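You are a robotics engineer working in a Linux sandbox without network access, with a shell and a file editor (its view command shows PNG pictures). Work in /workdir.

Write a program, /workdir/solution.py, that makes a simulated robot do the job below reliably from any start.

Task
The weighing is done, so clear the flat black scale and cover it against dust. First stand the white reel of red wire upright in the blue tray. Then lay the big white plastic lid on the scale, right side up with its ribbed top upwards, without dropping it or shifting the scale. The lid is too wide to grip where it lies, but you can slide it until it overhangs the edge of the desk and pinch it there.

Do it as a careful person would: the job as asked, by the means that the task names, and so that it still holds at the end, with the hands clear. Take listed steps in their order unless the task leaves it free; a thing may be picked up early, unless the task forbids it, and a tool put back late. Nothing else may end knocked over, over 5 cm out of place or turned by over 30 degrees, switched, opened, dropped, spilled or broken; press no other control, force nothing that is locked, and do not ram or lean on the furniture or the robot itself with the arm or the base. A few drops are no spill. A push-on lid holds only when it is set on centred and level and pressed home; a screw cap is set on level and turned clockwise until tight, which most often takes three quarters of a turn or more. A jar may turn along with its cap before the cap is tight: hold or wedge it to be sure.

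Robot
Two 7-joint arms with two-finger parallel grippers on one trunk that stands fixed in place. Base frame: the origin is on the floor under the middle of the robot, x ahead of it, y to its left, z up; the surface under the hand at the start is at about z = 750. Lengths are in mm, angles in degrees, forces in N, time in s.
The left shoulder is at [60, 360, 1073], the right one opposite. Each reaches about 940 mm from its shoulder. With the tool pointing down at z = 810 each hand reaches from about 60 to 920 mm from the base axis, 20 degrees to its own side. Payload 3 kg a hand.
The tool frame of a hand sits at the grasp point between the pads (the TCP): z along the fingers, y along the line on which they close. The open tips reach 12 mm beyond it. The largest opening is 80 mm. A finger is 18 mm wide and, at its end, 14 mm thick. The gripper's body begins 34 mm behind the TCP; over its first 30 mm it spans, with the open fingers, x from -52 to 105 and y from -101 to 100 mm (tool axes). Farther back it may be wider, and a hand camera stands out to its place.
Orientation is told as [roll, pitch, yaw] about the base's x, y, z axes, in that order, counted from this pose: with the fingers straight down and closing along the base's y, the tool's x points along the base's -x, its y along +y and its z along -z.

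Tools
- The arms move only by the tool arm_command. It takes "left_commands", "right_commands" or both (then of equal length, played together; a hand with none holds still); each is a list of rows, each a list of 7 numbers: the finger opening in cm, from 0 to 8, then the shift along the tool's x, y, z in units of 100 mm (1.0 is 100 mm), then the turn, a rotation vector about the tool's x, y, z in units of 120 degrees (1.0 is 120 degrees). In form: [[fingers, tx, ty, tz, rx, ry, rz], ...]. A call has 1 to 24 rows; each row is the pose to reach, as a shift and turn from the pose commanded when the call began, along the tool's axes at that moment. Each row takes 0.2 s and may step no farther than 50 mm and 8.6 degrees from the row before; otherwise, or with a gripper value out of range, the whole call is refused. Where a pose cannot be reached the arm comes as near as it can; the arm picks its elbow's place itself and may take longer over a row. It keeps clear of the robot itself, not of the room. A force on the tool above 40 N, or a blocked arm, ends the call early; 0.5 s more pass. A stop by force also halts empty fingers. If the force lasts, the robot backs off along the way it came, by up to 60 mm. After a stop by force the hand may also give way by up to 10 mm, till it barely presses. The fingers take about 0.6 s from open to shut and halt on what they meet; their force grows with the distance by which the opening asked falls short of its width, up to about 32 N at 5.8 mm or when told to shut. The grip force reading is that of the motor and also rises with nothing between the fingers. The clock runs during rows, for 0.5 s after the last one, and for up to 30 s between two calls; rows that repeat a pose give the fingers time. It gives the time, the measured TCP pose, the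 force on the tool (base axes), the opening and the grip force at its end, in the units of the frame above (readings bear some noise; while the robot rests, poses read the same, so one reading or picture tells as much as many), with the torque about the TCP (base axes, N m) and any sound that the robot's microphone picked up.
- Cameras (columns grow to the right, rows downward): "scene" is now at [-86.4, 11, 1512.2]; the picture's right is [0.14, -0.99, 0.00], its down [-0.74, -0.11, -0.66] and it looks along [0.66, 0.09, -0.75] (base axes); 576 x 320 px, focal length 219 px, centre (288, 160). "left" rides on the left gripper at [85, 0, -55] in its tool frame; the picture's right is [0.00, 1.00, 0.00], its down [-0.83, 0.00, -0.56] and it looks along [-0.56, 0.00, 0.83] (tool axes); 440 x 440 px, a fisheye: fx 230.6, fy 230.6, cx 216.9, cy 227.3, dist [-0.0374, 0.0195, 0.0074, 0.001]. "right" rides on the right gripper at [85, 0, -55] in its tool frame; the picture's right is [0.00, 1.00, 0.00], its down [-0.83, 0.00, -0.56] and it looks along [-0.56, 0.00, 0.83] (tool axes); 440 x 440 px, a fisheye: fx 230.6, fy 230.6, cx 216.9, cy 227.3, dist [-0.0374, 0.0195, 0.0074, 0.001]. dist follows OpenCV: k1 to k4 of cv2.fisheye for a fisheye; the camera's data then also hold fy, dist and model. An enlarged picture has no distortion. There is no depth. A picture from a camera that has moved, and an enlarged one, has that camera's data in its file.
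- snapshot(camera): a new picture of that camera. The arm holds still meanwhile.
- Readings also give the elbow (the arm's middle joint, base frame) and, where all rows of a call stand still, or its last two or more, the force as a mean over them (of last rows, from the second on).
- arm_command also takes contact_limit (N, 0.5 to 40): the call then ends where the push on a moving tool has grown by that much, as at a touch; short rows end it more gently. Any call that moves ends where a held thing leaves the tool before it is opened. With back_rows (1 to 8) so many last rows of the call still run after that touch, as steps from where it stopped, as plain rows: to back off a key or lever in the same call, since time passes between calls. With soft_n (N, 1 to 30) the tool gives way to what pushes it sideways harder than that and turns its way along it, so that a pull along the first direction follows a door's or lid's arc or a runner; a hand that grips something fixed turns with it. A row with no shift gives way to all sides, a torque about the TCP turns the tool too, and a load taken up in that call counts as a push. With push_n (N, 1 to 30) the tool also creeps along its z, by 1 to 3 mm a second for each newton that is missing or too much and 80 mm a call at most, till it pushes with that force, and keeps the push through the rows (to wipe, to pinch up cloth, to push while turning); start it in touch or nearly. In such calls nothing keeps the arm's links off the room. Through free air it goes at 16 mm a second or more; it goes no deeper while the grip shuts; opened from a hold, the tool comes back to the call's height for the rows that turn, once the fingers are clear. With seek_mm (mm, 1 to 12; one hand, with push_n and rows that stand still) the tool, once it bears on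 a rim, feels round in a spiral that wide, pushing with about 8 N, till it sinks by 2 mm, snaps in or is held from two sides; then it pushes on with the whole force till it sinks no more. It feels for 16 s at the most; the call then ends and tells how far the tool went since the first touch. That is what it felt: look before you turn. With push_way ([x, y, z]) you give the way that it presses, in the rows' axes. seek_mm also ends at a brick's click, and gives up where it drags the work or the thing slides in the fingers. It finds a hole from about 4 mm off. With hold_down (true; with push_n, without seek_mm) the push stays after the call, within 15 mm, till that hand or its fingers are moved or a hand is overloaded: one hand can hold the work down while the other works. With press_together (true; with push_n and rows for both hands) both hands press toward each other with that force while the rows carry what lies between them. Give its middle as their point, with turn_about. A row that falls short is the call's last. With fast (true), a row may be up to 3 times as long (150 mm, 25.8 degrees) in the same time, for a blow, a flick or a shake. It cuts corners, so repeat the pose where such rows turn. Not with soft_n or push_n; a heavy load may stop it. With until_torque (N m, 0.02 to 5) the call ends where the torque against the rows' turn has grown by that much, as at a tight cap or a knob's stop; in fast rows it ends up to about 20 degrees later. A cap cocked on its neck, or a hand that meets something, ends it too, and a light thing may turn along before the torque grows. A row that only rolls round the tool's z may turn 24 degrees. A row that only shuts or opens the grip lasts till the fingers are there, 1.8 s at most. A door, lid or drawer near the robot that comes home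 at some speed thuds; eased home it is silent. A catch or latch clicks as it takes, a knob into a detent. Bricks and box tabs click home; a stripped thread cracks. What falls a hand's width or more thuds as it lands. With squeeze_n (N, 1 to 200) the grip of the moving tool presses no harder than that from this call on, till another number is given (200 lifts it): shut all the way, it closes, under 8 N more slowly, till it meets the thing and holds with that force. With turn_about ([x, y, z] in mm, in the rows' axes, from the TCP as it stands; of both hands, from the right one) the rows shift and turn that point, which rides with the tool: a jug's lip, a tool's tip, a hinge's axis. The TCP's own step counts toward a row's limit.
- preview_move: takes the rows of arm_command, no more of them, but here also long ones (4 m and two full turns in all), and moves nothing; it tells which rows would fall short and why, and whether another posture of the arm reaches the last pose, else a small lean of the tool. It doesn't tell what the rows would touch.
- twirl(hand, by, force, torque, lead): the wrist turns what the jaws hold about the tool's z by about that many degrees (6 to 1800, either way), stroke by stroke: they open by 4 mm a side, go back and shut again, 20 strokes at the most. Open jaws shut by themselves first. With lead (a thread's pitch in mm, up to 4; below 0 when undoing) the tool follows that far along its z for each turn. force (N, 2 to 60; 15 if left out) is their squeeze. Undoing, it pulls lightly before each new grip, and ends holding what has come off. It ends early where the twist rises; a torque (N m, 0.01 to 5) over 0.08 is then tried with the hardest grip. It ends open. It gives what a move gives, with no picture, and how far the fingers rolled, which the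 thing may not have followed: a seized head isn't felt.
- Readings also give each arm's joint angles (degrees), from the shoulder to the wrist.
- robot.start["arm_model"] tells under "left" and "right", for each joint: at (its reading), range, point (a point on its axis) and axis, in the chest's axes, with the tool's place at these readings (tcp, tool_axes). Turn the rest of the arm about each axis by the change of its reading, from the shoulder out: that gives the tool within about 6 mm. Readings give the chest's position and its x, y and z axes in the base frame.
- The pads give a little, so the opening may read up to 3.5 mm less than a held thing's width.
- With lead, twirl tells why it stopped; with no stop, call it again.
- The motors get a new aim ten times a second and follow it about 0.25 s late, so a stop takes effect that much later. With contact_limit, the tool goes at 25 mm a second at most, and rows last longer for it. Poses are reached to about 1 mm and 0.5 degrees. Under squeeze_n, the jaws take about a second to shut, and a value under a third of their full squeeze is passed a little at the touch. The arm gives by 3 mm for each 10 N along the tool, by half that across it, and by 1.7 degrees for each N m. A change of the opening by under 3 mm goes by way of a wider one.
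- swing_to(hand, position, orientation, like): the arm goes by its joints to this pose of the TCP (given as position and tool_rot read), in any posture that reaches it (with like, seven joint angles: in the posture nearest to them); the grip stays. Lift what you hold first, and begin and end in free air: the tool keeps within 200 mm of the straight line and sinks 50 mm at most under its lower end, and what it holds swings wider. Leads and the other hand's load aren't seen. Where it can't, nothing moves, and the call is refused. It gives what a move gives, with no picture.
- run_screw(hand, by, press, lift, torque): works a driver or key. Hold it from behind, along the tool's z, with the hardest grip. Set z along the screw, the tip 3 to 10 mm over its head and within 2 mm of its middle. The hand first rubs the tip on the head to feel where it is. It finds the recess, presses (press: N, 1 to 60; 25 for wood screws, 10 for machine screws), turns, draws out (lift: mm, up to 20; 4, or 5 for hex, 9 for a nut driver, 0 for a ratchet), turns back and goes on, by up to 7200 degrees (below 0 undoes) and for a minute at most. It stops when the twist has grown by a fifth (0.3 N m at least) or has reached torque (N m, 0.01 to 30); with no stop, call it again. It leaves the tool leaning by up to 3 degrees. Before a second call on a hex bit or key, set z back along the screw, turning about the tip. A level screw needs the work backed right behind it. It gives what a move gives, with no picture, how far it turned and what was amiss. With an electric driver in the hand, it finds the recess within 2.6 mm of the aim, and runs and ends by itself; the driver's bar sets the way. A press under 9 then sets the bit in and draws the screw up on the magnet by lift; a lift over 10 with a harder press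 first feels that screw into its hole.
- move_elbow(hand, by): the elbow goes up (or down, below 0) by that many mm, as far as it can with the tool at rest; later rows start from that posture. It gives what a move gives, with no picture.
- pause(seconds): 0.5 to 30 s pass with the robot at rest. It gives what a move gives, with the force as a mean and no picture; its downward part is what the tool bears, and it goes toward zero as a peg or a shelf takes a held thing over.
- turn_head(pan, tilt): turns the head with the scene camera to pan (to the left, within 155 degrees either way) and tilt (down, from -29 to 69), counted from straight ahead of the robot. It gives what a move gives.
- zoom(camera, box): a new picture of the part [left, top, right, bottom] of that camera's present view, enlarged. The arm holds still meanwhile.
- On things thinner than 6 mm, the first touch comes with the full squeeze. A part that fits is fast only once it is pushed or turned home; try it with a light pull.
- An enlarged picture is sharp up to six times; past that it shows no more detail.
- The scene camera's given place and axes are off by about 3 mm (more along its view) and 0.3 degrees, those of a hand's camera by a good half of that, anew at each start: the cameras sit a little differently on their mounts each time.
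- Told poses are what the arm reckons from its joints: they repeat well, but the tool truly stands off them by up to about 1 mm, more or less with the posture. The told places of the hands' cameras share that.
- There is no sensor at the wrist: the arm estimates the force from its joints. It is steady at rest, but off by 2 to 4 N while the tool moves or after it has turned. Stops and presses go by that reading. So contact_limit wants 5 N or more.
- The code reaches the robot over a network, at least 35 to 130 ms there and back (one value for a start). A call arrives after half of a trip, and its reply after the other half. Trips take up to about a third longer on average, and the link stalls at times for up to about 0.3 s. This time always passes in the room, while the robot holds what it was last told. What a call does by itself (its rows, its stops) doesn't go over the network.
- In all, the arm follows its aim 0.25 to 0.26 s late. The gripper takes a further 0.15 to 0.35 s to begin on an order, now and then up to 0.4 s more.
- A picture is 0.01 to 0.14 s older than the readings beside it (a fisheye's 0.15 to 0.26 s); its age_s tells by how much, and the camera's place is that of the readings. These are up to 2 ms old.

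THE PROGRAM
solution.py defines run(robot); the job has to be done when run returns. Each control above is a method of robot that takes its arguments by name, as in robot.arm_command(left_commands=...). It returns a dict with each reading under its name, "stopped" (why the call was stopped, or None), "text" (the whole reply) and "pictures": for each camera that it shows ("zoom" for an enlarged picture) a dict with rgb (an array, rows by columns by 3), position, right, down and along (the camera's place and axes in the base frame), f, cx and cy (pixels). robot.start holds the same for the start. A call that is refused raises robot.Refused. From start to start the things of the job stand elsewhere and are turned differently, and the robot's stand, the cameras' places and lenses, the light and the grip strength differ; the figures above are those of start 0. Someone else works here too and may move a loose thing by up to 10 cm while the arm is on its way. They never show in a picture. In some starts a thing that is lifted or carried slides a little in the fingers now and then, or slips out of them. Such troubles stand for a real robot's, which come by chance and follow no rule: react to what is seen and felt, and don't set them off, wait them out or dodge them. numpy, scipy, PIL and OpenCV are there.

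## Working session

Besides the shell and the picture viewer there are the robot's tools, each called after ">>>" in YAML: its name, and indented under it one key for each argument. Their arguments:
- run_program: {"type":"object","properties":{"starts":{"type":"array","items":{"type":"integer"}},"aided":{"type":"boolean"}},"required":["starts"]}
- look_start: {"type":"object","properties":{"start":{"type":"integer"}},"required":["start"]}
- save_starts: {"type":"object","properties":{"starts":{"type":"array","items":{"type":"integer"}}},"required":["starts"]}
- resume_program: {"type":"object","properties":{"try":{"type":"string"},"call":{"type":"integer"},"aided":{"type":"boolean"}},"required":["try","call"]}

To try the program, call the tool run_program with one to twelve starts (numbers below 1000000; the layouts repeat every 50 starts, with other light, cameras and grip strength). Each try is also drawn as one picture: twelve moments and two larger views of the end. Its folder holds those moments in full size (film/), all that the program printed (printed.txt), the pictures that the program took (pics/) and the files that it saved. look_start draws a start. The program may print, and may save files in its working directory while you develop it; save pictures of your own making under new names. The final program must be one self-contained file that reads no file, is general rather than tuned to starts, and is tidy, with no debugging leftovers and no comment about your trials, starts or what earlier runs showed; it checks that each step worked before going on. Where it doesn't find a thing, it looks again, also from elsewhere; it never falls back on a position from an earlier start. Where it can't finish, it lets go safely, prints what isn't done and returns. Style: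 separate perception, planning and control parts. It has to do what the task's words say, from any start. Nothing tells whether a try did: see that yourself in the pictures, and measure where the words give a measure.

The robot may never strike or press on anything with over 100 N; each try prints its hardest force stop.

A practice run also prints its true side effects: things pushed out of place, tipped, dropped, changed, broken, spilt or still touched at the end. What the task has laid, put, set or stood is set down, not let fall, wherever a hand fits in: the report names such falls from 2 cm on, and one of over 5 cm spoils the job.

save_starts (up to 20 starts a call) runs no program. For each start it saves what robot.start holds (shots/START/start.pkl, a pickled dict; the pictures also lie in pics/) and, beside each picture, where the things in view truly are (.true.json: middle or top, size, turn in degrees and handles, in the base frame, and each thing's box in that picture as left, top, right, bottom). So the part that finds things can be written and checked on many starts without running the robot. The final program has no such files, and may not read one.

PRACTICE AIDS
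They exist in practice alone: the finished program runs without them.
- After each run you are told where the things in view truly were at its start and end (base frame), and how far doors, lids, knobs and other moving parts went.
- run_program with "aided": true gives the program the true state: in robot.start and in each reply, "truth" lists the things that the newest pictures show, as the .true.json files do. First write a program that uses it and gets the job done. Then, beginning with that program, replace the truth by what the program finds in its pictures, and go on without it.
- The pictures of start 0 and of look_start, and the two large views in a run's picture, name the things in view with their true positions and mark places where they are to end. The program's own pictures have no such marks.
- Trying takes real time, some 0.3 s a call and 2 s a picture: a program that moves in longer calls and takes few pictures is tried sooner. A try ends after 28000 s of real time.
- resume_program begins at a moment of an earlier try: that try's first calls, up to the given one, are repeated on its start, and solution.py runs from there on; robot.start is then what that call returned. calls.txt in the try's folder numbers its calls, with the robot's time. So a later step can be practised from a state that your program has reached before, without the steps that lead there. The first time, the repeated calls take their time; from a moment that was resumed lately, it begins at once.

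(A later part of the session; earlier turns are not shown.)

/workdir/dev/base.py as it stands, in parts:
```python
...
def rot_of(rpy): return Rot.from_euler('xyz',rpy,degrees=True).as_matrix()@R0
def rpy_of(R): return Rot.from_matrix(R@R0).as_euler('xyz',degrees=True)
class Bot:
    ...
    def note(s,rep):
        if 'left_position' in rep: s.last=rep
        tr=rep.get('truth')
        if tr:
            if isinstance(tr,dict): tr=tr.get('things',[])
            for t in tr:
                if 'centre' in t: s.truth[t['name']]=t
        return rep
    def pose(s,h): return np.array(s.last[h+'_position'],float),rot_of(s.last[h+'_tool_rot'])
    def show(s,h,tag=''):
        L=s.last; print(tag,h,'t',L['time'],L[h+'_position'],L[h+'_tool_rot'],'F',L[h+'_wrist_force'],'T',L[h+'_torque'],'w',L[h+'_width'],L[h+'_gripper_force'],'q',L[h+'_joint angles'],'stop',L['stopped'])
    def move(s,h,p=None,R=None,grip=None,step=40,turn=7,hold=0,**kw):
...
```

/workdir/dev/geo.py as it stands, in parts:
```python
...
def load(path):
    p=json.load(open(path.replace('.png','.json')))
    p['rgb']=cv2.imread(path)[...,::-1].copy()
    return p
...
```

>>> run_program:
  starts: [0]
  aided: true

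```text
start 0: the program ran to its end; ended at 9 s after 11 calls; force stops 0; side effects: none; picture: runs/004_start0/film.png
truly, at the start (base frame, mm): red wire reel middle [560.0, 152.0, 791.0], turned -90.0 degrees; blue board tray top [840.0, -100.0, 752.0], turned -90.0 degrees; box lid middle [575.0, -194.0, 762.0], turned 105.0 degrees; parts scale middle [560.0, 170.0, 759.0], turned 180.0 degrees; parts scale tare button middle [505.0, 256.0, 769.0], slid to -0.0 (shut 0.0, open 2.0); pliers middle [693.0, 418.0, 758.0], turned -84.0 degrees; blue board tray middle [840.0, -100.0, 761.0], turned -90.0 degrees; driver board middle [990.0, -255.0, 760.0], turned 91.0 degrees
truly, at the end (base frame, mm): red wire reel middle [560.0, 152.0, 791.0], turned -90.0 degrees; blue board tray top [840.0, -100.0, 752.0], turned -90.0 degrees; box lid middle [575.0, -194.0, 762.0], turned 105.0 degrees; parts scale middle [560.0, 170.0, 759.0], turned 180.0 degrees; parts scale tare button middle [505.0, 256.0, 769.0], slid to -0.0 (shut 0.0, open 2.0); pliers middle [693.0, 418.0, 758.0], turned -84.0 degrees
truly, parts that move: parts scale tare button slides from 0 (shut) to 2 (open) mm: -0 at the start, -0 to -0 on the way, -0 at the end
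]}, {'name': 'blue board tray', 'centre': [840.0, -100.0, 761.0], 'size': [150.0, 110.0, 22.0], 'yaw': -90.0, 'tilt': 0, 'foot_top_z': [750.0, 772.0]}, {'name': 'driver board', 'centre': [990.0, -255.0, 760.0], 'size': [49.0, 48.0, 21.0], 'yaw': 91.0, 'tilt': 0, 'foot_top_z': [750.0, 771.0]}]
dict_keys(['stopped', 'text', '4.00 times; it has an f, cx and cy of its own', 'truth', 'pictures']) 4.00 times; it has an f, cx and cy of its own (320, 576, 3)
time: 1.4
left_position: [499.4, 255.5, 1042.5]
left_tool_rot: [0.1, 0.0, -0.2]
left_wrist_force: [1.0, 0.3, -0.3]
left_torque: [-0.02, 0.13, 0.01]
left_width: 80.0
left_gripper_force: 0.1
left_joint angles: [7.2, -14.6, 6.0, 139.1, 1.8, 55.4, 11.8]
left_elbow: [59.0, 351.0, 1399.0]
right_position: [618.7, -321.0, 1001.8]
right_tool_rot: [0.0, 0.0, 0.0]
right_wrist_force: [0.0, 0.2, -0.2]
right_torque: [-0.07, 0.0, -0.06]
right_width: 80.0
right_gripper_force: 0.0
right_joint angles: [4.6, 6.5, -0.6, 121.1, 0.1, 52.4, 4.0]
right_elbow: [176.9, -351.0, 1378.1]
chest position: [0.0, -0.0, 1072.9]
chest axes: [[1.0, 0.0, 0.0], [0.0, 1.0, 0.0], [0.0, 0.0, 1.0]]
head pan, tilt: [0.1, 68.7] dict_keys([])
time: 3.0
left_position: [499.4, 255.3, 1042.5]
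left_tool_rot: [0.0, 0.0, -0.2]
left_wrist_force: [-0.1, 0.1, 1.4]
left_torque: [-0.06, -0.09, 0.11]
left_width: 80.0
left_gripper_force: 0.0
left_joint angles: [7.2, -14.6, 6.0, 139.1, 1.8, 55.5, 11.8]
left_elbow: [59.0, 351.0, 1399.0]
right_position: [480.2, -249.8, 900.0]
right_tool_rot: [-0.1, -0.1, -0.1]
right_wrist_force: [1.1, 0.4, 0.4]
right_torque: [0.23, 0.07, 0.05]
right_width: 80.0
right_gripper_force: 0.1
right_joint angles: [10.0, -1.4, 4.8, 149.9, 0.1, 31.4, 14.8]
right_elbow: [131.9, -340.1, 1391.0]
right joints allow a turn about the tool's z of: [100.0, -220.0]
chest position: [0.0, -0.1, 1072.9]
chest axes: [[1.0, 0.0, 0.0], [0.0, 1.0, 0.0001], [0.0, -0.0001, 1.0]]
head pan, tilt: [0.1, 68.7] dict_keys([])
1.19 times; it has an f, cx and cy of its own (440, 440, 3)
 right t 6.2 [480.1, -379.9, 899.5] [0.3, -0.2, 90.1] F [0.6, 0.4, -0.1] T [0.28, 0.35, 0.13] w 80.0 0.1 q [4.5, -3.3, -7.4, 152.1, -0.4, 31.4, -92.6] stop None
 right t 8.3 [480.2, -440.2, 861.2] [-0.8, -49.7, 90.8] F [0.7, 0.4, -1.3] T [0.23, 0.19, 0.31] w 80.0 0.0 q [-10.1, 17.1, -16.5, 134.9, 52.3, 69.1, -155.2] stop None
 right t 9.3 [479.5, -479.5, 799.0] [0.5, -60.4, 89.6] F [0.4, 0.9, -1.6] T [0.17, 0.12, 0.11] w 80.0 0.0 q [-18.5, 34.3, -15.4, 123.0, 54.9, 80.6, -163.7] stop None
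```

```bash
cd /workdir; ls -R runs/004_start0; cat runs/004_start0/calls.txt | cut -c1-200; cd runs/004_start0/pics; cat *zoom*.json
```

```text
runs/004_start0:
calls.txt
film
film.png
pics
printed.txt
solution.py

runs/004_start0/film:
00_0s.png
01_0s.png
02_6s.png
03_6s.png
04_6s.png
05_6s.png
06_9s.png
07_9s.png
08_9s.png
09_9s.png
10_9s.png
11_9s.png

runs/004_start0/pics:
000_left.json
000_left.png
000_right.json
000_right.png
000_scene.json
000_scene.png
001_zoom.json
001_zoom.png
002_zoom.json
002_zoom.png
005_zoom.json
005_zoom.png
009_zoom.json
009_zoom.png
011_zoom.json
011_zoom.png
012_scene.json
012_scene.png
1 0.1 s zoom
2 0.1 s zoom
3 1.4 s turn_head
4 3.0 s arm_command
5 3.0 s zoom
6 6.2 s arm_command
7 8.3 s arm_command
8 8.4 s zoom
9 9.3 s arm_command
10 9.4 s zoom
11 9.4 s snapshot
{"position": [-86.4, 11.0, 1512.2], "right": [0.1406, -0.9901, 0.0], "down": [-0.7408, -0.1052, -0.6634], "along": [0.6568, 0.0933, -0.7483], "f": 876.8, "cx": 0.0, "cy": 120.0, "age_s": 0.023}{"position": [-86.3, 11.0, 1512.2], "right": [0.1407, -0.9901, 0.0], "down": [-0.7408, -0.1053, -0.6634], "along": [0.6568, 0.0933, -0.7483], "f": 1402.9, "cx": 371.2, "cy": 160.0, "age_s": 0.016}{"position": [395.0, -248.8, 954.9], "right": [0.0013, 1.0, -0.001], "down": [0.8251, -0.0005, 0.5651], "along": [0.5651, -0.0016, -0.8251], "f": 273.7, "cx": 212.0, "cy": 472.4, "age_s": 0.218}{"position": [480.8, -536.2, 831.9], "right": [-1.0, -0.0036, -0.0096], "down": [-0.0099, 0.1069, 0.9942], "along": [-0.0026, 0.9942, -0.1069], "f": 371.4, "cx": 211.7, "cy": 376.2, "age_s": 0.201}{"position": [479.0, -568.0, 751.9], "right": [-1.0, -0.0015, 0.0037], "down": [0.0037, -0.0797, 0.9968], "along": [-0.0012, 0.9968, 0.0797], "f": 371.4, "cx": 211.7, "cy": 376.2, "age_s": 0.207}
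```

View /workdir/runs/004_start0/film.png

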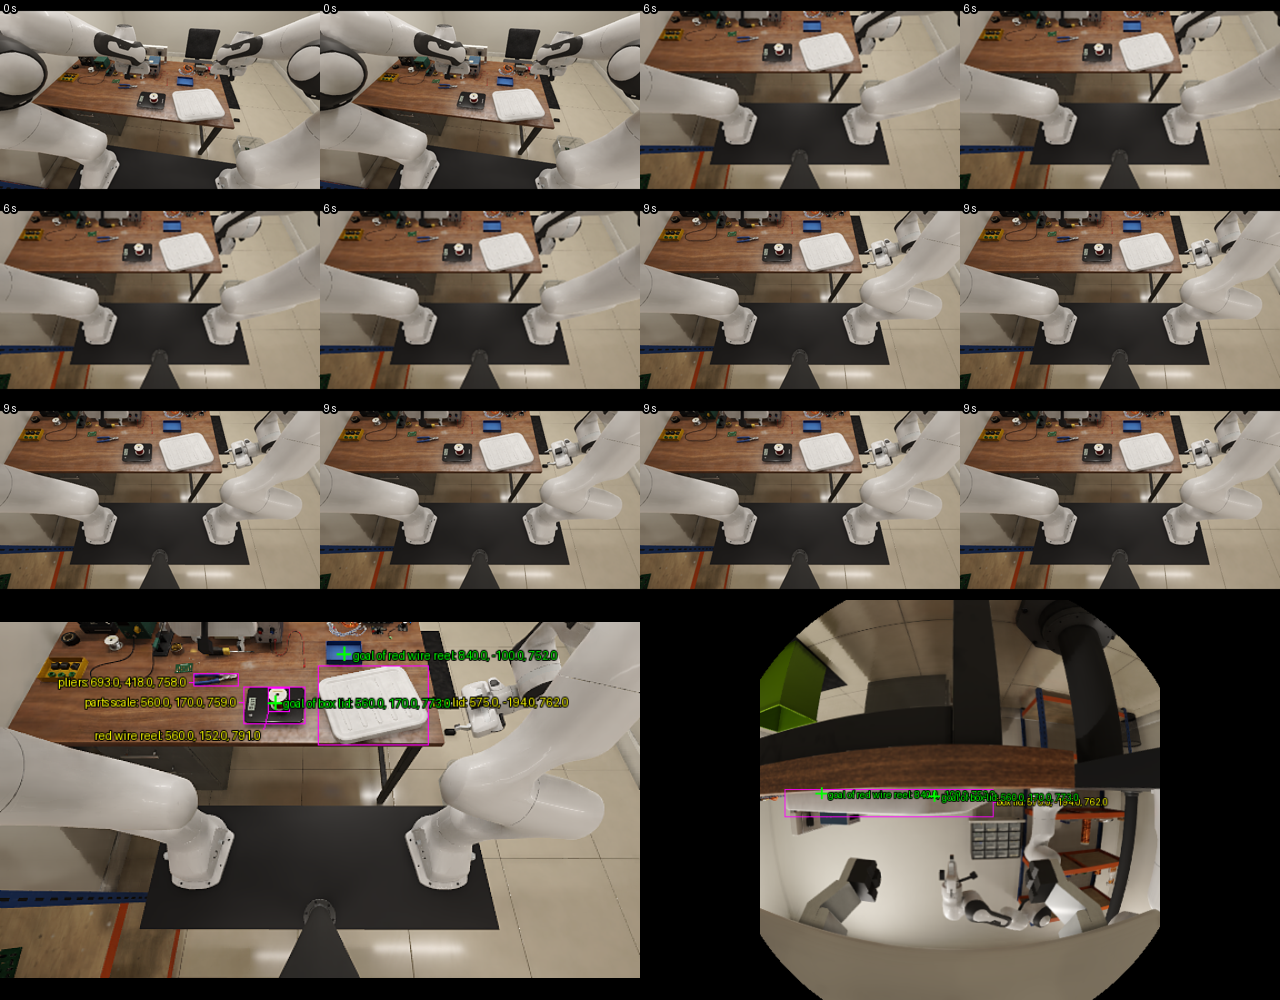

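```bash
cd /workdir; python3 -c "
import sys; sys.path.insert(0,'dev')
from geo import *
P='runs/004_start0/pics/'
a=[cv2.imread(P+f) for f in ['001_zoom.png','002_zoom.png','012_scene.png']]
b=[cv2.resize(cv2.imread(P+f),(576,576),interpolation=cv2.INTER_CUBIC) for f in ['005_zoom.png','009_zoom.png','011_zoom.png']]
cv2.imwrite('dev/m.png',np.vstack([np.hstack(a),np.hstack(b)]))
p=load(P+'012_scene.png')
def hit(p,u,v,z):
    d=np.array(p['along'])+np.array(p['right'])*(u-p['cx'])/p['f']+np.array(p['down'])*(v-p['cy'])/p['f']
    o=np.array(p['position']); return o+d*(z-o[2])/d[2]
for uv in [(153,166),(425,166),(127,275),(449,275)]: print(hit(p,*uv,740))
"
```

```text
[159.76637699 489.6148179  740.        ]
[ 160.91408131 -496.24786469  740.        ]
[-192.300734    489.60007382  740.        ]
[-191.1145081  -489.76882415  740.        ]
```

View /workdir/dev/m.png

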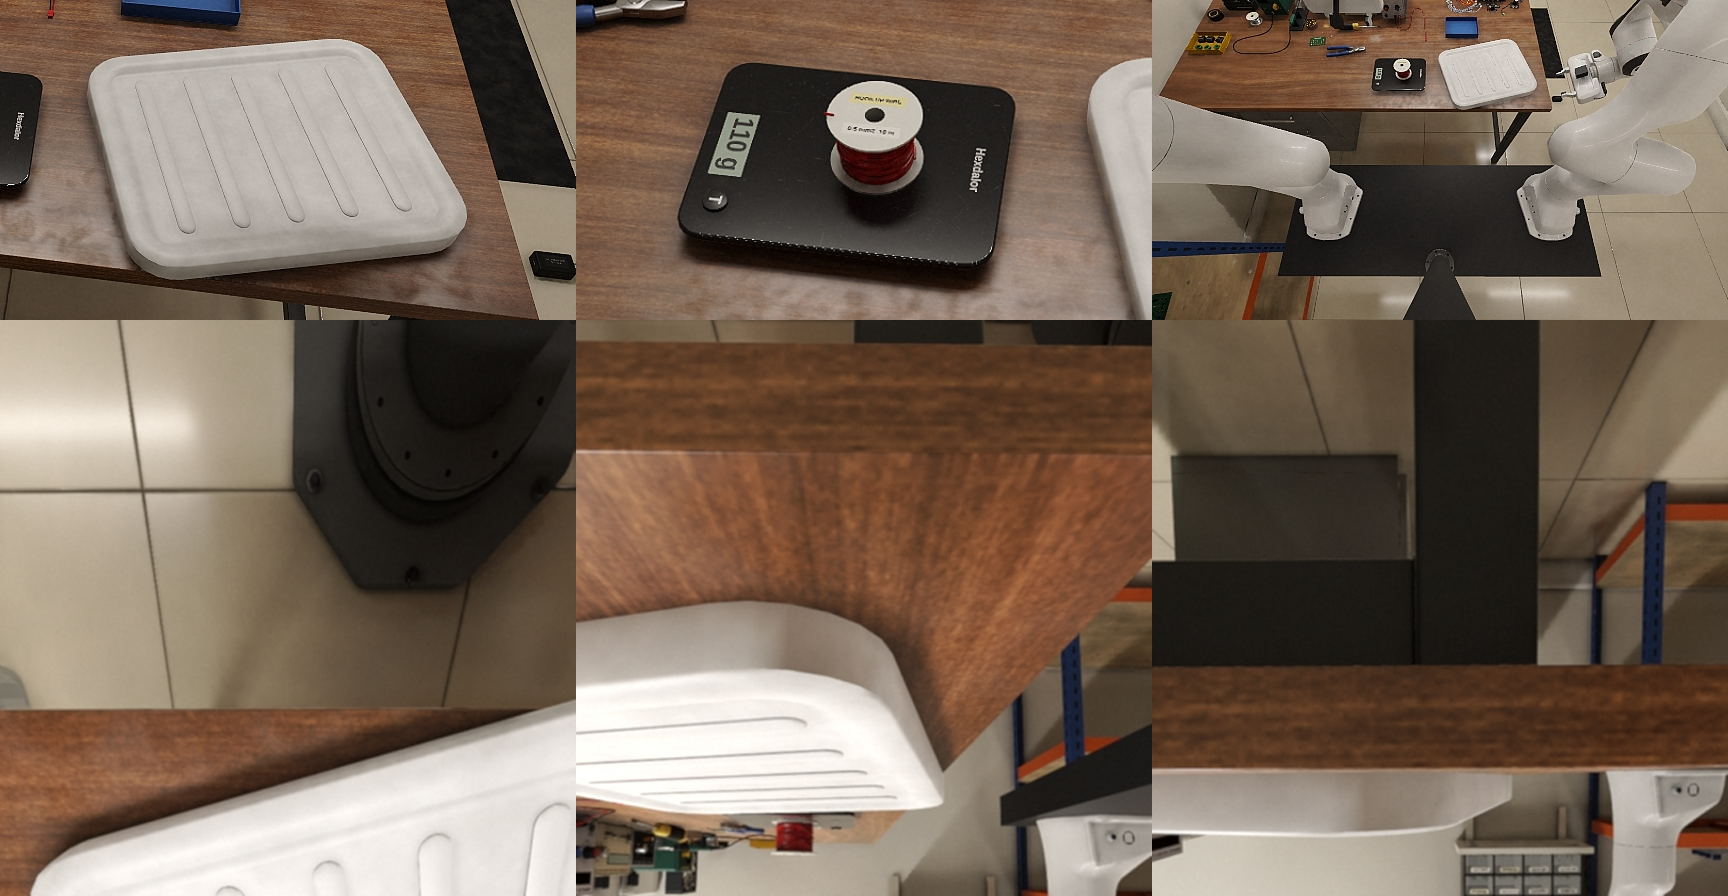

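```bash
cd /workdir; cat > dev/kin.py <<'E'
import numpy as np, pickle
from scipy.spatial.transform import Rotation as Rot
from scipy.optimize import least_squares
def rodr(a,t):
    K=np.array([[0,-a[2],a[1]],[a[2],0,-a[0]],[-a[1],a[0],0]])
    return np.eye(3)+np.sin(t)*K+(1-np.cos(t))*K@K
class Arm:
    def __init__(s,start,h):
        m=start['arm_model'][h]; c=np.array(start['chest position'])
        s.at=np.array(m['at']); s.rng=np.array(m['range']); s.pt=np.array(m['point'])+c
        s.ax=np.array(m['axis']); s.ax/=np.linalg.norm(s.ax,axis=1)[:,None]
        s.tcp=np.array(m['tcp'])+c; s.R=Rot.from_matrix(np.array(m['tool_axes']).T).as_matrix()
    def fk(s,q):
        R=np.eye(3); t=np.zeros(3); P=[];A=[]
        for i in range(7):
            P.append(R@s.pt[i]+t); A.append(R@s.ax[i])
            Q=rodr(s.ax[i],np.radians(q[i]-s.at[i]))
            t=R@(s.pt[i]-Q@s.pt[i])+t; R=R@Q
        return R@s.tcp+t,R@s.R,np.array(P),np.array(A)
    def ik(s,p,R,q,it=100,fix=None):
        q=np.array(q,float)
        for _ in range(it):
            tp,tR,P,A=s.fk(q)
            e=np.r_[(p-tp)/200,Rot.from_matrix(R@tR.T).as_rotvec()]
            if np.abs(e).max()<1e-4: return q
            J=np.vstack([np.cross(A,tp-P).T/200,A.T])
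            if fix is not None: J[:,fix]=0
            dq=np.degrees(J.T@np.linalg.solve(J@J.T+1e-3*np.eye(6),e))
            dq*=min(1,15/np.abs(dq).max())
            q=np.clip(q+dq,s.rng[:,0],s.rng[:,1])
        return None
def pinchR(yaw,pitch,cam):
    z=np.array([np.cos(np.radians(yaw))*np.cos(np.radians(pitch)),np.sin(np.radians(yaw))*np.cos(np.radians(pitch)),-np.sin(np.radians(pitch))])
    x=cam*np.array([-np.sin(np.radians(yaw)),np.cos(np.radians(yaw)),0])
    return np.stack([x,np.cross(z,x),z],1)
E
cat > dev/k1.py <<'E'
import sys; sys.path.insert(0,'dev')
from kin import *
np.set_printoptions(precision=0,suppress=True,linewidth=200)
d=pickle.load(open('shots/0/start.pkl','rb'))
a=Arm(d,'right'); rs=np.random.RandomState(0)
for p,yaw in [((315,-105,762),0),((315,-200,762),0),((315,-200,762),-20),((340,270,765),0),((440,170,765),0)]:
  for cam in (1,-1):
    R=pinchR(yaw,5,cam); S=[]
    for k in range(150):
        q=a.ik(np.array(p,float),R,a.rng[:,0]+rs.rand(7)*(a.rng[:,1]-a.rng[:,0]),it=40)
        if q is None: continue
        _,_,P,A=a.fk(q); m=np.minimum(q-a.rng[:,0],a.rng[:,1]-q).min()
        if P[4][2]>800 and P[3][2]>900 and q[1]>0: S.append((m,q,P[3],P[4]))
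    S.sort(key=lambda s:-s[0])
    print(p,yaw,'cam',cam,len(S))
    for s in S[:4]: print('   ',round(s[0]),s[1],'elbow',s[2],'wrist',s[3])
E
python3 dev/k1.py
```

```text
(315, -105, 762) 0 cam 1 25
    24 [113.  47. -27. 150. -92.  65. -77.] elbow [ -15.  -87. 1236.] wrist [116. -85. 865.]
    24 [110.  46. -25. 150. -93.  68. -77.] elbow [  -1.  -86. 1240.] wrist [116. -85. 866.]
    24 [104.  44. -21. 150. -95.  71. -77.] elbow [  20.  -86. 1246.] wrist [116. -86. 866.]
    24 [133.  58. -41. 150. -83.  48. -78.] elbow [-107. -104. 1188.] wrist [116. -86. 866.]
(315, -105, 762) 0 cam -1 21
    22 [  43.   46.   27.  152. -114.  108.   95.] elbow [ 238. -142. 1238.] wrist [116. -98. 867.]
    22 [  39.   48.   29.  152. -116.  111.   94.] elbow [ 252. -150. 1233.] wrist [116. -99. 868.]
    22 [  38.   48.   30.  152. -117.  112.   93.] elbow [ 256. -152. 1231.] wrist [ 116. -100.  868.]
    21 [  56.   43.   17.  151. -109.  100.   98.] elbow [ 191. -120. 1252.] wrist [116. -93. 867.]
(315, -200, 762) 0 cam 1 30
    15 [119.  53. -29. 159. -94.  61. -63.] elbow [ -47.  -82. 1207.] wrist [ 116. -160.  858.]
    15 [103.  47. -19. 159. -99.  73. -64.] elbow [  23.  -77. 1231.] wrist [ 116. -162.  859.]
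    15 [  97.   46.  -15.  159. -100.   77.  -65.] elbow [  48.  -78. 1237.] wrist [ 116. -162.  859.]
    14 [  67.   43.    5.  160. -109.   96.  -69.] elbow [ 163. -103. 1246.] wrist [ 116. -168.  862.]
(315, -200, 762) 0 cam -1 20
    12 [  41.   47.   21.  162. -119.  112.  105.] elbow [ 256. -152. 1231.] wrist [ 116. -177.  865.]
    9 [-36.  84.  22. 165. 140. 131.  32.] elbow [ 338. -526. 1028.] wrist [ 113. -275.  827.]
    9 [-35.  84.  23. 165. 141. 132.  33.] elbow [ 342. -520. 1031.] wrist [ 113. -274.  828.]
    8 [-25.  79.  26. 166. 156. 138.  44.] elbow [ 369. -465. 1061.] wrist [ 114. -263.  841.]
(315, -200, 762) -20 cam 1 24
    21 [ 69.  41.   3. 153. -89.  87. -76.] elbow [ 151. -106. 1258.] wrist [ 135. -112.  865.]
    21 [ 80.  41.  -5. 153. -86.  81. -76.] elbow [ 116.  -96. 1257.] wrist [ 135. -113.  865.]
    21 [ 47.  44.  20. 153. -96. 100. -77.] elbow [ 225. -138. 1247.] wrist [ 135. -113.  865.]
    21 [ 38.  47.  27. 153. -99. 107. -77.] elbow [ 258. -158. 1236.] wrist [ 135. -114.  866.]
(315, -200, 762) -20 cam -1 17
    19 [126.  55. -38. 155. -67.  48.  97.] elbow [ -74.  -91. 1200.] wrist [ 132. -123.  867.]
    19 [128.  56. -39. 155. -66.  47.  96.] elbow [ -82.  -93. 1195.] wrist [ 132. -124.  867.]
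    19 [134.  61. -42. 155. -60.  41.  92.] elbow [-114. -103. 1175.] wrist [ 130. -129.  868.]
    17 [  -3.   74.   47.  157. -129.  144.   86.] elbow [ 382. -316. 1107.] wrist [ 127. -137.  868.]
(340, 270, 765) 0 cam 1 25
    36 [  82.   63.   -0.   86.  -94.   82. -121.] elbow [ 103.  -44. 1143.] wrist [140. 224. 858.]
    36 [  78.   63.    6.   86.  -98.   85. -122.] elbow [ 120.  -46. 1142.] wrist [140. 224. 858.]
    36 [  88.   63.   -7.   86.  -89.   78. -121.] elbow [  84.  -42. 1141.] wrist [140. 224. 858.]
    36 [  76.   63.    9.   86. -100.   87. -122.] elbow [ 128.  -48. 1141.] wrist [140. 223. 857.]
(340, 270, 765) 0 cam -1 13
    35 [ 90.  64. -10.  86. -86.  75.  59.] elbow [  74.  -41. 1140.] wrist [140. 224. 858.]
    35 [ 94.  64. -15.  86. -83.  73.  58.] elbow [  60.  -40. 1138.] wrist [140. 224. 858.]
    31 [  60.   68.   29.   87. -117.   99.   55.] elbow [ 188.  -64. 1123.] wrist [140. 219. 855.]
    30 [  59.   69.   30.   87. -117.  100.   54.] elbow [ 190.  -64. 1122.] wrist [140. 219. 854.]
(440, 170, 765) 0 cam 1 22
    44 [  78.   55.   -9.  102. -101.   72. -110.] elbow [ 135.  -62. 1185.] wrist [241. 139. 865.]
    43 [  59.   56.   12.  103. -114.   85. -114.] elbow [ 203.  -88. 1184.] wrist [241. 134. 863.]
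    43 [  55.   56.   16.  103. -117.   88. -115.] elbow [ 217.  -95. 1181.] wrist [241. 133. 863.]
    42 [  84.   57.  -16.  102.  -97.   68. -110.] elbow [ 114.  -56. 1181.] wrist [241. 140. 866.]
(440, 170, 765) 0 cam -1 9
    44 [  75.   55.   -6.  102. -103.   74.   69.] elbow [ 146.  -66. 1186.] wrist [241. 139. 865.]
    44 [  61.   55.   10.  103. -113.   84.   67.] elbow [ 196.  -85. 1185.] wrist [241. 135. 864.]
    42 [ 85.  57. -16. 102. -97.  68.  70.] elbow [ 112.  -56. 1180.] wrist [241. 140. 866.]
    42 [  52.   57.   20.  104. -119.   90.   64.] elbow [ 227. -100. 1179.] wrist [241. 132. 862.]
```

```bash
cd /workdir; (cat dev/base.py; sed -n '/^def pinchR/,$p' dev/kin.py) > dev/base2.py; cat dev/base2.py > solution.py; cat >> solution.py <<'E'
def lid(b):
    t=b.truth['box lid']; print('   LID',t['centre'],t['yaw'],t['tilt'],t['foot_top_z']); return np.array(t['centre']),t['yaw']
def run(robot):
    b=Bot(robot)
    b.note(robot.turn_head(pan=0,tilt=58))
    b.move('left',[450,520,1100])
    c,yaw=lid(b)
    D=rot_of([0,0,0])
    b.move('right',[c[0],c[1],800],D,grip=60,hold=2); b.show('right')
    r=b.move('right',[c[0],c[1],765],D,step=5,contact_limit=6); b.show('right'); print(r['text'])
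    p,_=b.pose('right')
    r=b.move('right',p,D,hold=4,push_n=6); b.show('right')
    p,_=b.pose('right')
    r=b.move('right',p+[-30,0,0],D,step=6,hold=2,push_n=6); b.show('right'); print(r['text']); lid(b)
    p,_=b.pose('right')
    r=b.move('right',p+[-50,0,0],D,step=10,hold=2,push_n=6); b.show('right'); lid(b)
    b.note(robot.snapshot(camera='scene')); lid(b)
    p,_=b.pose('right')
    r=b.move('right',p+[0,0,120],D); b.show('right'); lid(b)
    R=pinchR(0,5,1)
    r=b.note(robot.swing_to(hand='right',position=[330,-130,930],orientation=list(rpy_of(pinchR(0,20,1))),like=[75,43,0,150,-100,88,-75])); print(r['text'])
    b.note(robot.snapshot(camera='scene'))
    b.move('right',[300,-130,850],R,grip=80); b.show('right')
    b.move('right',[300,-130,765],R,grip=80,step=20); b.show('right')
    b.note(robot.snapshot(camera='scene'))
    b.note(robot.snapshot(camera='right'))
    b.note(robot.zoom(camera='right',box=[120,130,320,330]))
E
```

```text
(no output)
```

>>> run_program:
  starts: [0]
  aided: true

```text
start 0: the program ran to its end; ended at 20 s after 16 calls; force stops 0; side effects: none; picture: runs/005_start0/film.png
truly, at the start (base frame, mm): red wire reel middle [560.0, 152.0, 791.0], turned -90.0 degrees; blue board tray top [840.0, -100.0, 752.0], turned -90.0 degrees; box lid middle [575.0, -194.0, 762.0], turned 105.0 degrees; parts scale middle [560.0, 170.0, 759.0], turned 180.0 degrees; parts scale tare button middle [505.0, 256.0, 769.0], slid to -0.0 (shut 0.0, open 2.0); pliers middle [693.0, 418.0, 758.0], turned -84.0 degrees; blue board tray middle [840.0, -100.0, 761.0], turned -90.0 degrees; driver board middle [990.0, -255.0, 760.0], turned 91.0 degrees
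truly, at the end (base frame, mm): red wire reel middle [560.0, 152.0, 791.0], turned -90.0 degrees; blue board tray top [840.0, -100.0, 752.0], turned -90.0 degrees; box lid middle [526.0, -193.0, 762.0], turned 105.0 degrees; parts scale middle [560.0, 170.0, 759.0], turned 180.0 degrees; pliers middle [693.0, 418.0, 758.0], turned -84.0 degrees; parts scale tare button middle [505.0, 256.0, 769.0], slid to -0.0 (shut 0.0, open 2.0)
truly, parts that move: parts scale tare button slides from 0 (shut) to 2 (open) mm: -0 at the start, -0 to -0 on the way, -0 at the end
, -0.13] w 59.8 0.1 q [15.7, 26.3, 2.7, 133.4, -3.5, 20.4, 21.4] stop None
time: 10.7
left_position: [449.3, 519.7, 1099.5]
left_tool_rot: [0.1, 0.0, -0.2]
left_wrist_force: [0.1, -0.6, 1.8]
left_mean force: [0.53, -0.8, 1.51]
left_torque: [0.04, -0.18, 0.06]
left_width: 80.0
left_gripper_force: 0.0
left_joint angles: [-6.4, -24.1, -14.4, 138.5, -6.5, 65.1, -17.1]
left_elbow: [1.9, 374.0, 1394.0]
right_position: [545.3, -194.2, 781.8]
right_tool_rot: [0.0, 0.0, 0.0]
right_wrist_force: [0.6, 0.7, 5.8]
right_mean force: [1.12, 0.46, 6.19]
right_torque: [0.01, -0.07, -0.13]
right_width: 59.8
right_gripper_force: 0.1
right_joint angles: [15.7, 26.3, 2.7, 133.4, -3.5, 20.4, 21.4]
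right_elbow: [265.1, -298.1, 1320.0]
right joints allow a turn about the tool's z of: [140.0, -270.0]
chest position: [-0.1, -0.0, 1072.9]
chest axes: [[1.0, 0.0, 0.0001], [0.0, 1.0, 0.0], [-0.0001, 0.0, 1.0]]
head pan, tilt: [0.0, 58.0]
   LID [568.0, -194.0, 762.0] 105.0 0 [750.0, 773.0]
 right t 12.6 [495.3, -194.1, 781.7] [0.0, 0.0, -0.1] F [2.0, -1.3, 6.6] T [0.04, 0.23, -0.1] w 60.0 0.1 q [17.5, 21.8, 2.7, 142.4, -3.7, 15.9, 23.7] stop None
   LID [527.0, -193.0, 762.0] 105.0 0 [750.0, 774.0]
   LID [527.0, -193.0, 762.0] 105.0 0 [750.0, 774.0]
 right t 13.8 [495.1, -194.0, 900.1] [0.1, 0.2, 0.5] F [-0.8, -0.1, -1.3] T [0.09, -0.1, -0.28] w 60.0 0.1 q [16.1, 3.1, 4.8, 143.9, -0.2, 33.2, 20.5] stop None
   LID [526.0, -193.0, 762.0] 105.0 0 [750.0, 773.0]
time: 17.7
left_position: [449.3, 519.6, 1099.5]
left_tool_rot: [0.1, 0.0, -0.2]
left_wrist_force: [0.5, 0.7, 1.5]
left_torque: [-0.03, 0.03, 0.04]
left_width: 80.0
left_gripper_force: 0.0
left_joint angles: [-6.4, -24.1, -14.4, 138.5, -6.5, 65.1, -17.1]
left_elbow: [1.9, 374.0, 1394.0]
right_position: [330.0, -129.8, 930.0]
right_tool_rot: [70.2, -0.1, -90.1]
right_wrist_force: [0.5, -2.8, 2.6]
right_torque: [0.6, 0.3, 0.3]
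right_width: 60.0
right_gripper_force: 0.1
right_joint angles: [36.9, -16.4, 26.5, 171.9, -106.2, 54.9, -110.9]
right_elbow: [23.0, -342.0, 1397.0]
chest position: [-0.1, -0.0, 1072.9]
chest axes: [[1.0, 0.0, 0.0001], [0.0, 1.0, 0.0], [-0.0001, 0.0, 1.0]]
head pan, tilt: [0.0, 58.0]
 right t 18.9 [299.5, -130.5, 850.4] [84.9, 0.1, -89.7] F [1.3, -3.7, 3.8] T [0.47, 0.23, 0.26] w 80.0 0.0 q [45.3, 22.3, 30.9, 165.3, -105.5, 97.0, -88.5] stop None
 right t 20.1 [300.0, -130.0, 817.1] [85.0, 0.1, -89.8] F [0.2, -2.2, 2.9] T [0.5, 0.46, 0.44] w 80.0 0.0 q [47.1, 31.8, 27.6, 161.4, -107.6, 101.5, -84.8] stop None
```

```bash
cd /workdir; grep -E "^ right|LID|stop" runs/005_start0/printed.txt; cat > dev/mont.py <<'E'
import sys,cv2,numpy as np,glob
fs=sys.argv[1:]; H=480
ims=[cv2.imread(f) for f in fs]
ims=[cv2.resize(i,(int(i.shape[1]*H/i.shape[0]),H),interpolation=cv2.INTER_CUBIC) for i in ims]
for i,f in zip(ims,fs): cv2.putText(i,f.split('/')[-1],(3,14),0,0.5,(0,255,255),1)
rows=[[]]
for i in ims:
    if sum(x.shape[1] for x in rows[-1])+i.shape[1]>1750: rows.append([])
    rows[-1].append(i)
rows=[np.hstack(r) for r in rows]; W=max(r.shape[1] for r in rows)
cv2.imwrite('/workdir/dev/m.png',np.vstack([np.pad(r,((0,0),(0,W-r.shape[1]),(0,0))) for r in rows]))
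E
python3 dev/mont.py $(ls runs/005_start0/pics/*.png | tail -5)
```

```text
   LID [575.0, -194.0, 762.0] 105.0 0 [750.0, 773.0]
 right t 5.5 [574.6, -193.8, 799.9] [0.0, 0.0, -0.1] F [0.6, 1.3, -0.8] T [-0.11, 0.06, -0.01] w 60.0 0.1 q [14.6, 26.5, 2.9, 128.3, -3.1, 25.2, 20.2] stop None
 right t 7.2 [574.9, -194.1, 781.6] [0.0, 0.0, -0.1] F [-1.6, -0.1, 1.9] T [0.12, -0.11, 0.09] w 60.0 0.0 q [14.8, 29.1, 2.7, 127.6, -3.3, 23.3, 20.3] stop stopped in row 6 (right hand): the force on the tool changed by as much as was asked; the commanded pose now lies on the row's line, as far along as the tool got
stopped in row 6 (right hand): the force on the tool changed by as much as was asked; the commanded pose now lies on the row's line, as far along as the tool got
 right t 8.7 [575.0, -194.0, 781.6] [0.0, 0.0, 0.0] F [-3.5, -0.5, 6.0] T [0.12, -0.08, 0.07] w 60.0 0.1 q [14.8, 29.2, 2.7, 127.6, -3.3, 23.3, 20.3] stop None
 right t 10.7 [545.3, -194.2, 781.8] [0.0, 0.0, 0.0] F [0.6, 0.7, 5.8] T [0.01, -0.07, -0.13] w 59.8 0.1 q [15.7, 26.3, 2.7, 133.4, -3.5, 20.4, 21.4] stop None
   LID [568.0, -194.0, 762.0] 105.0 0 [750.0, 773.0]
 right t 12.6 [495.3, -194.1, 781.7] [0.0, 0.0, -0.1] F [2.0, -1.3, 6.6] T [0.04, 0.23, -0.1] w 60.0 0.1 q [17.5, 21.8, 2.7, 142.4, -3.7, 15.9, 23.7] stop None
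   LID [527.0, -193.0, 762.0] 105.0 0 [750.0, 774.0]
   LID [527.0, -193.0, 762.0] 105.0 0 [750.0, 774.0]
 right t 13.8 [495.1, -194.0, 900.1] [0.1, 0.2, 0.5] F [-0.8, -0.1, -1.3] T [0.09, -0.1, -0.28] w 60.0 0.1 q [16.1, 3.1, 4.8, 143.9, -0.2, 33.2, 20.5] stop None
   LID [526.0, -193.0, 762.0] 105.0 0 [750.0, 773.0]
 right t 18.9 [299.5, -130.5, 850.4] [84.9, 0.1, -89.7] F [1.3, -3.7, 3.8] T [0.47, 0.23, 0.26] w 80.0 0.0 q [45.3, 22.3, 30.9, 165.3, -105.5, 97.0, -88.5] stop None
 right t 20.1 [300.0, -130.0, 817.1] [85.0, 0.1, -89.8] F [0.2, -2.2, 2.9] T [0.5, 0.46, 0.44] w 80.0 0.0 q [47.1, 31.8, 27.6, 161.4, -107.6, 101.5, -84.8] stop None
```

View /workdir/dev/m.png

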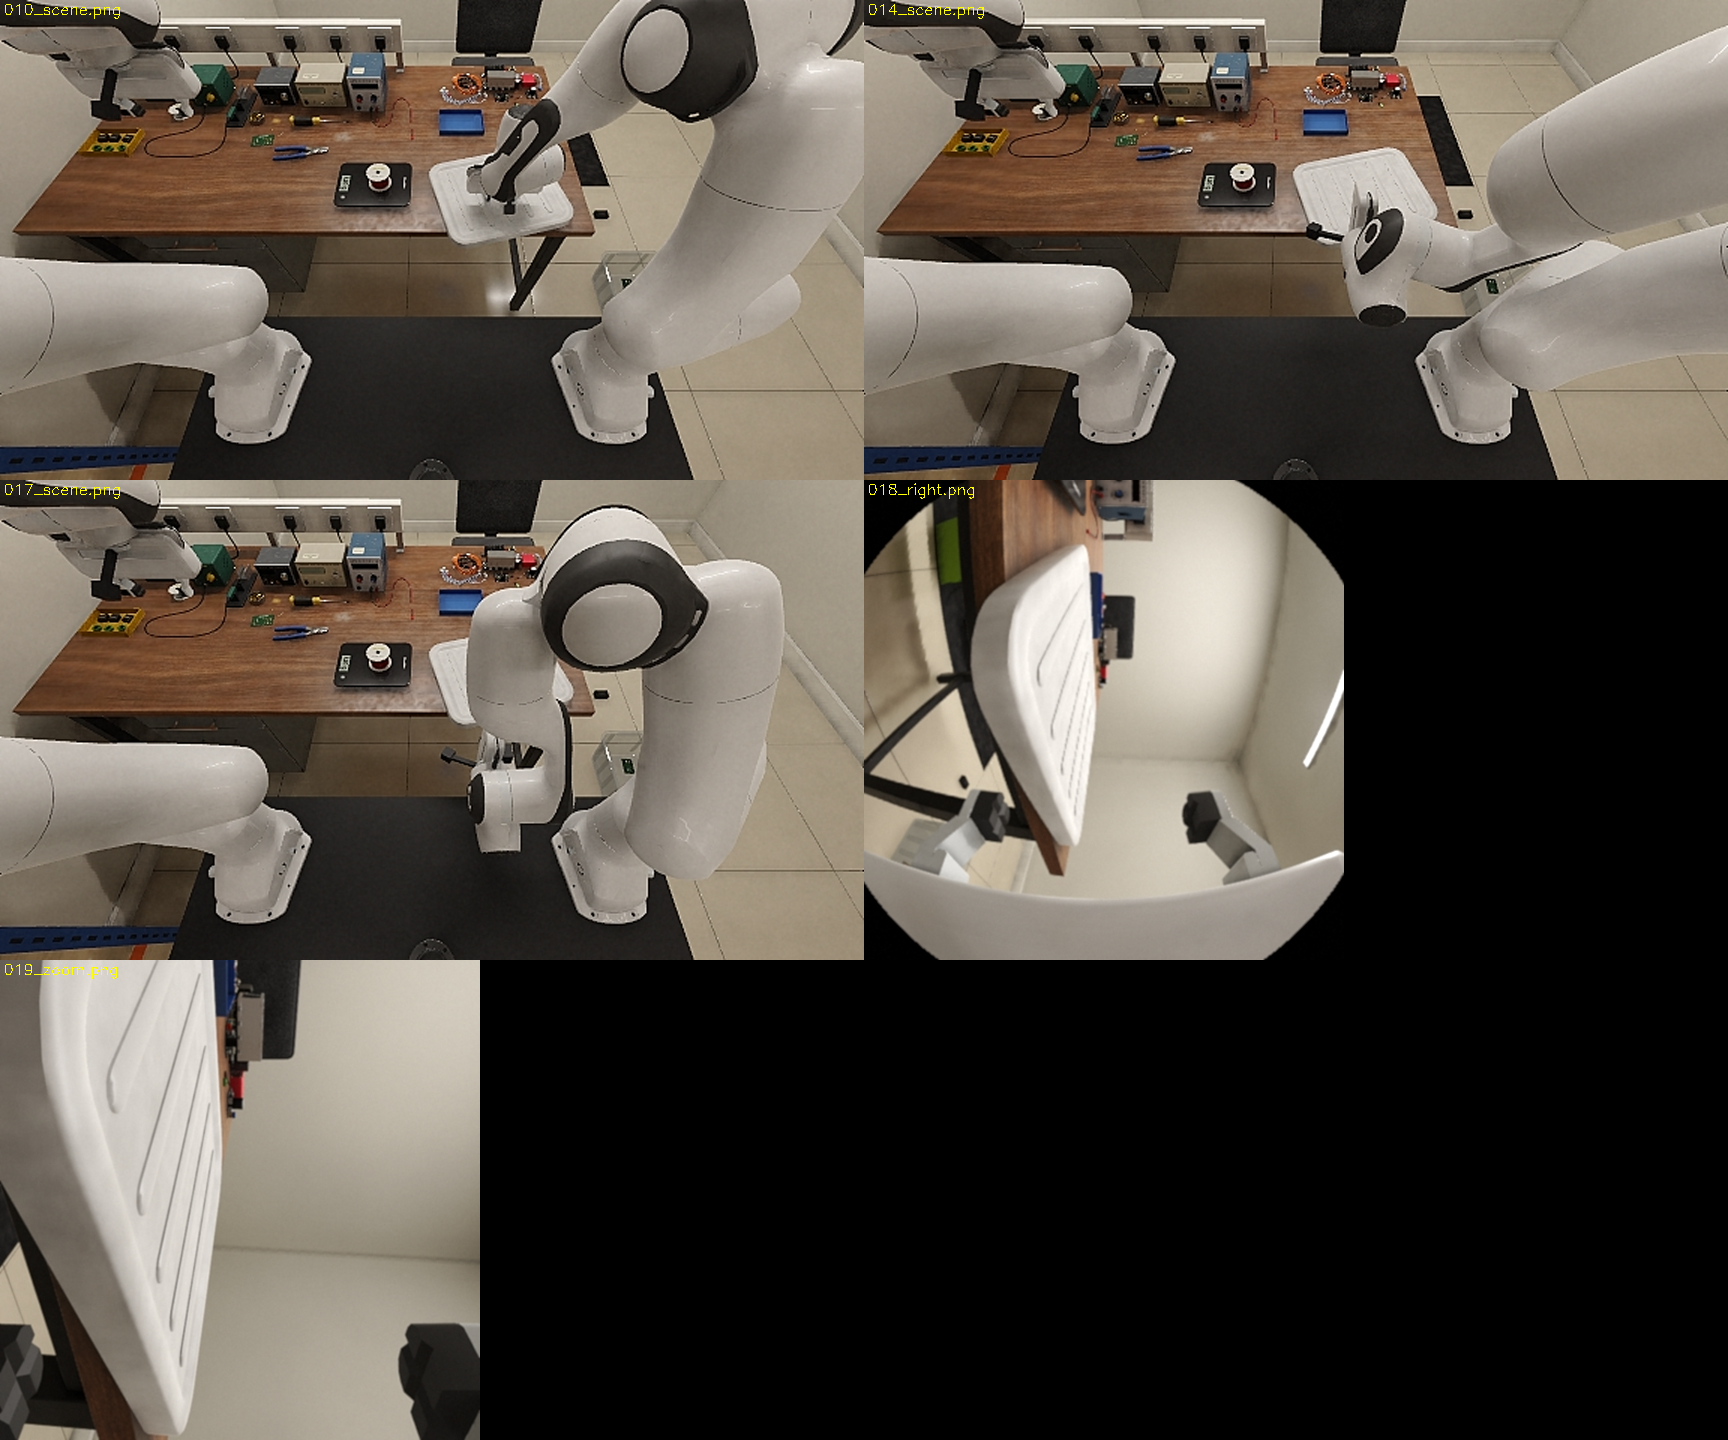

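```bash
cd /workdir; cat runs/005_start0/calls.txt | tail -8; cat dev/base2.py > solution.py; cat >> solution.py <<'E'
def pv(b,h,p,R):
    pb,Rb=b.pose(h)
    row=[8.0,*(Rb.T@(np.array(p)-pb)/100),*(np.degrees(Rot.from_matrix(Rb.T@R).as_rotvec())/120)]
    r=b.r.preview_move(**{h+'_commands':[[float(v) for v in row]]}); return r
def run(robot):
    b=Bot(robot)
    r=b.move('right',[300,-130,765],pinchR(0,5,1),grip=80,step=20); print(r['text'])
    r=b.move('right',[320,-100,880],pinchR(0,5,1),grip=80,step=20)
    r=pv(b,'right',[300,-130,765],pinchR(0,5,1)); print(r)
    for x in (310,360,410):
      for pitch in (0,5,10,15,20):
        print(x,pitch,pv(b,'right',[x,-100,762],pinchR(0,pitch,1))['text'])
E
```

```text
9 13.8 s arm_command
10 17.7 s swing_to
11 17.7 s snapshot
12 18.9 s arm_command
13 20.1 s arm_command
14 20.1 s snapshot
15 20.2 s snapshot
16 20.2 s zoom
```

>>> resume_program:
  try: "runs/005_start0"
  call: 12
  aided: true

```text
start 0: the program ran to its end; ended at 22 s after 18 calls; force stops 0; side effects: none; picture: runs/006_start0/film.png
truly, at the start (base frame, mm): red wire reel middle [560.0, 152.0, 791.0], turned -90.0 degrees; blue board tray top [840.0, -100.0, 752.0], turned -90.0 degrees; box lid middle [575.0, -194.0, 762.0], turned 105.0 degrees; parts scale middle [560.0, 170.0, 759.0], turned 180.0 degrees; parts scale tare button middle [505.0, 256.0, 769.0], slid to -0.0 (shut 0.0, open 2.0); pliers middle [693.0, 418.0, 758.0], turned -84.0 degrees; blue board tray middle [840.0, -100.0, 761.0], turned -90.0 degrees; driver board middle [990.0, -255.0, 760.0], turned 91.0 degrees
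truly, at the end (base frame, mm): red wire reel middle [560.0, 152.0, 791.0], turned -90.0 degrees; blue board tray top [840.0, -100.0, 752.0], turned -90.0 degrees; box lid middle [526.0, -193.0, 762.0], turned 105.0 degrees; parts scale middle [560.0, 170.0, 759.0], turned 180.0 degrees; parts scale tare button middle [505.0, 256.0, 769.0], slid to -0.0 (shut 0.0, open 2.0); pliers middle [693.0, 418.0, 758.0], turned -84.0 degrees
truly, parts that move: parts scale tare button slides from 0 (shut) to 2 (open) mm: -0 at the start, -0 to -0 on the way, -0 at the end
ilt': 1, 'foot_top_z': [748.0, 767.0], 'handles': [[696.0, 459.0, 757.0]]}], 'pictures': {}}
310 0 right hand would fall short: row 1 (row 1: the arm would meet the robot's body; short by 27.0 mm and 1.0 degrees; no clear posture reaches the last pose from here; it does with the tool turned by [0.0, 30.0, 0.0] degrees about the base axes)
310 5 right hand would fall short: row 1 (row 1: the arm would meet the robot's body; short by 20.0 mm and 0.0 degrees; no clear posture reaches the last pose from here; it does with the tool turned by [0.0, 30.0, 0.0] degrees about the base axes)
310 10 right hand would fall short: row 1 (row 1: the arm would meet the robot's body; short by 20.0 mm and 1.0 degrees; no clear posture reaches the last pose from here; it does with the tool turned by [0.0, 30.0, 0.0] degrees about the base axes)
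310 15 right hand would fall short: row 1 (row 1: the arm would meet the robot's body; short by 25.0 mm and 2.0 degrees; no clear posture reaches the last pose from here; it does with the tool turned by [0.0, 15.0, 0.0] degrees about the base axes)
310 20 right hand would fall short: row 1 (row 1: the arm would meet the robot's body; short by 26.0 mm and 3.0 degrees; no clear posture reaches the last pose from here; it does with the tool turned by [0.0, 15.0, 0.0] degrees about the base axes)
360 0 right hand would fall short: row 1 (row 1: the arm would meet the robot's body; short by 25.0 mm and 1.0 degrees; no clear posture reaches the last pose from here; it does with the tool turned by [0.0, 15.0, 0.0] degrees about the base axes)
360 5 right hand would fall short: row 1 (row 1: the arm would meet the robot's body; short by 9.0 mm and 0.0 degrees; no clear posture reaches the last pose from here; it does with the tool turned by [0.0, 15.0, 0.0] degrees about the base axes)
360 10 every row is in reach
360 15 every row is in reach
360 20 every row is in reach
410 0 right hand would fall short: row 1 (row 1: the arm would meet the robot's body; short by 26.0 mm and 1.0 degrees; no clear posture reaches the last pose from here; it does with the tool turned by [0.0, 15.0, 0.0] degrees about the base axes)
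410 5 right hand would fall short: row 1 (row 1: the arm would meet the robot's body; short by 3.0 mm and 0.0 degrees; no clear posture reaches the last pose from here; it does with the tool turned by [0.0, 15.0, 0.0] degrees about the base axes)
410 10 every row is in reach
410 15 every row is in reach
410 20 every row is in reach
```

```bash
cd /workdir; head -30 runs/006_start0/printed.txt | grep -v "^left\|^chest" | cut -c1-300 | head -14; cat dev/base2.py > solution.py; cat >> solution.py <<'E'
import re
def pv(b,h,p,R):
    pb,Rb=b.pose(h)
    row=[8.0,*(Rb.T@(np.array(p)-pb)/100),*(np.degrees(Rot.from_matrix(Rb.T@R).as_rotvec())/120)]
    t=b.r.preview_move(**{h+'_commands':[[float(v) for v in row]]})['text']
    if 'every row' in t: return '   ok   '
    m=re.search(r'row 1: (.*?); short by ([\d.]+) mm and ([\d.]+)',t)
    why=m.group(1); k='B' if 'body' in why else 'O' if 'other' in why else 'J' if 'joint' in why else 'S' if 'itself' in why else '?'
    if k=='?': print(t)
    return f"{k}{float(m.group(2)):3.0f}/{float(m.group(3)):2.0f}{'n' if 'no clear' in t else 'y'}"
def run(robot):
    b=Bot(robot)
    r=b.move('right',[340,-80,880],pinchR(0,5,1),grip=80,step=20)
    for y,yaws in ((-100,(-40,-20,0,20)),(-200,(-40,-20,0)),(220,(0,20,40))):
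      for yaw in yaws:
        print('y',y,'yaw',yaw)
        for x in (300,320,340,360,390,420):
            print('  x',x,' '.join(pv(b,'right',[x,y,762],pinchR(yaw,pitch,1)) for pitch in (0,5,10,15,20)))
E
```

```text
time: 20.0
right_position: [300.0, -129.9, 817.0]
right_tool_rot: [85.0, 0.1, -89.8]
right_wrist_force: [0.1, -2.2, 2.6]
right_torque: [0.49, 0.42, 0.4]
right_width: 80.0
right_gripper_force: 0.1
right_joint angles: [47.1, 31.8, 27.6, 161.4, -107.5, 101.5, -84.8]
right_elbow: [186.8, -166.0, 1303.0]
right hand out of reach, approached as far as the arm can: row 3 (row 3: the arm would meet the robot's body; short by 18.0 mm and 0.0 degrees)
right joints allow a turn about the tool's z of: [0.0, 0.0]
head pan, tilt: [0.0, 58.0]
{'stopped': None, 'text': "right hand would fall short: row 1 (row 1: the arm would meet the robot's body; short by 36.0 mm and 0.0 degrees; no clear posture reaches the last pose from here; it does with the tool turned by [0.0, 30.0, 0.0] degrees about the base axes)", 'right hand would fall short'
310 0 right hand would fall short: row 1 (row 1: the arm would meet the robot's body; short by 27.0 mm and 1.0 degrees; no clear posture reaches the last pose from here; it does with the tool turned by [0.0, 30.0, 0.0] degrees about the base axes)
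```

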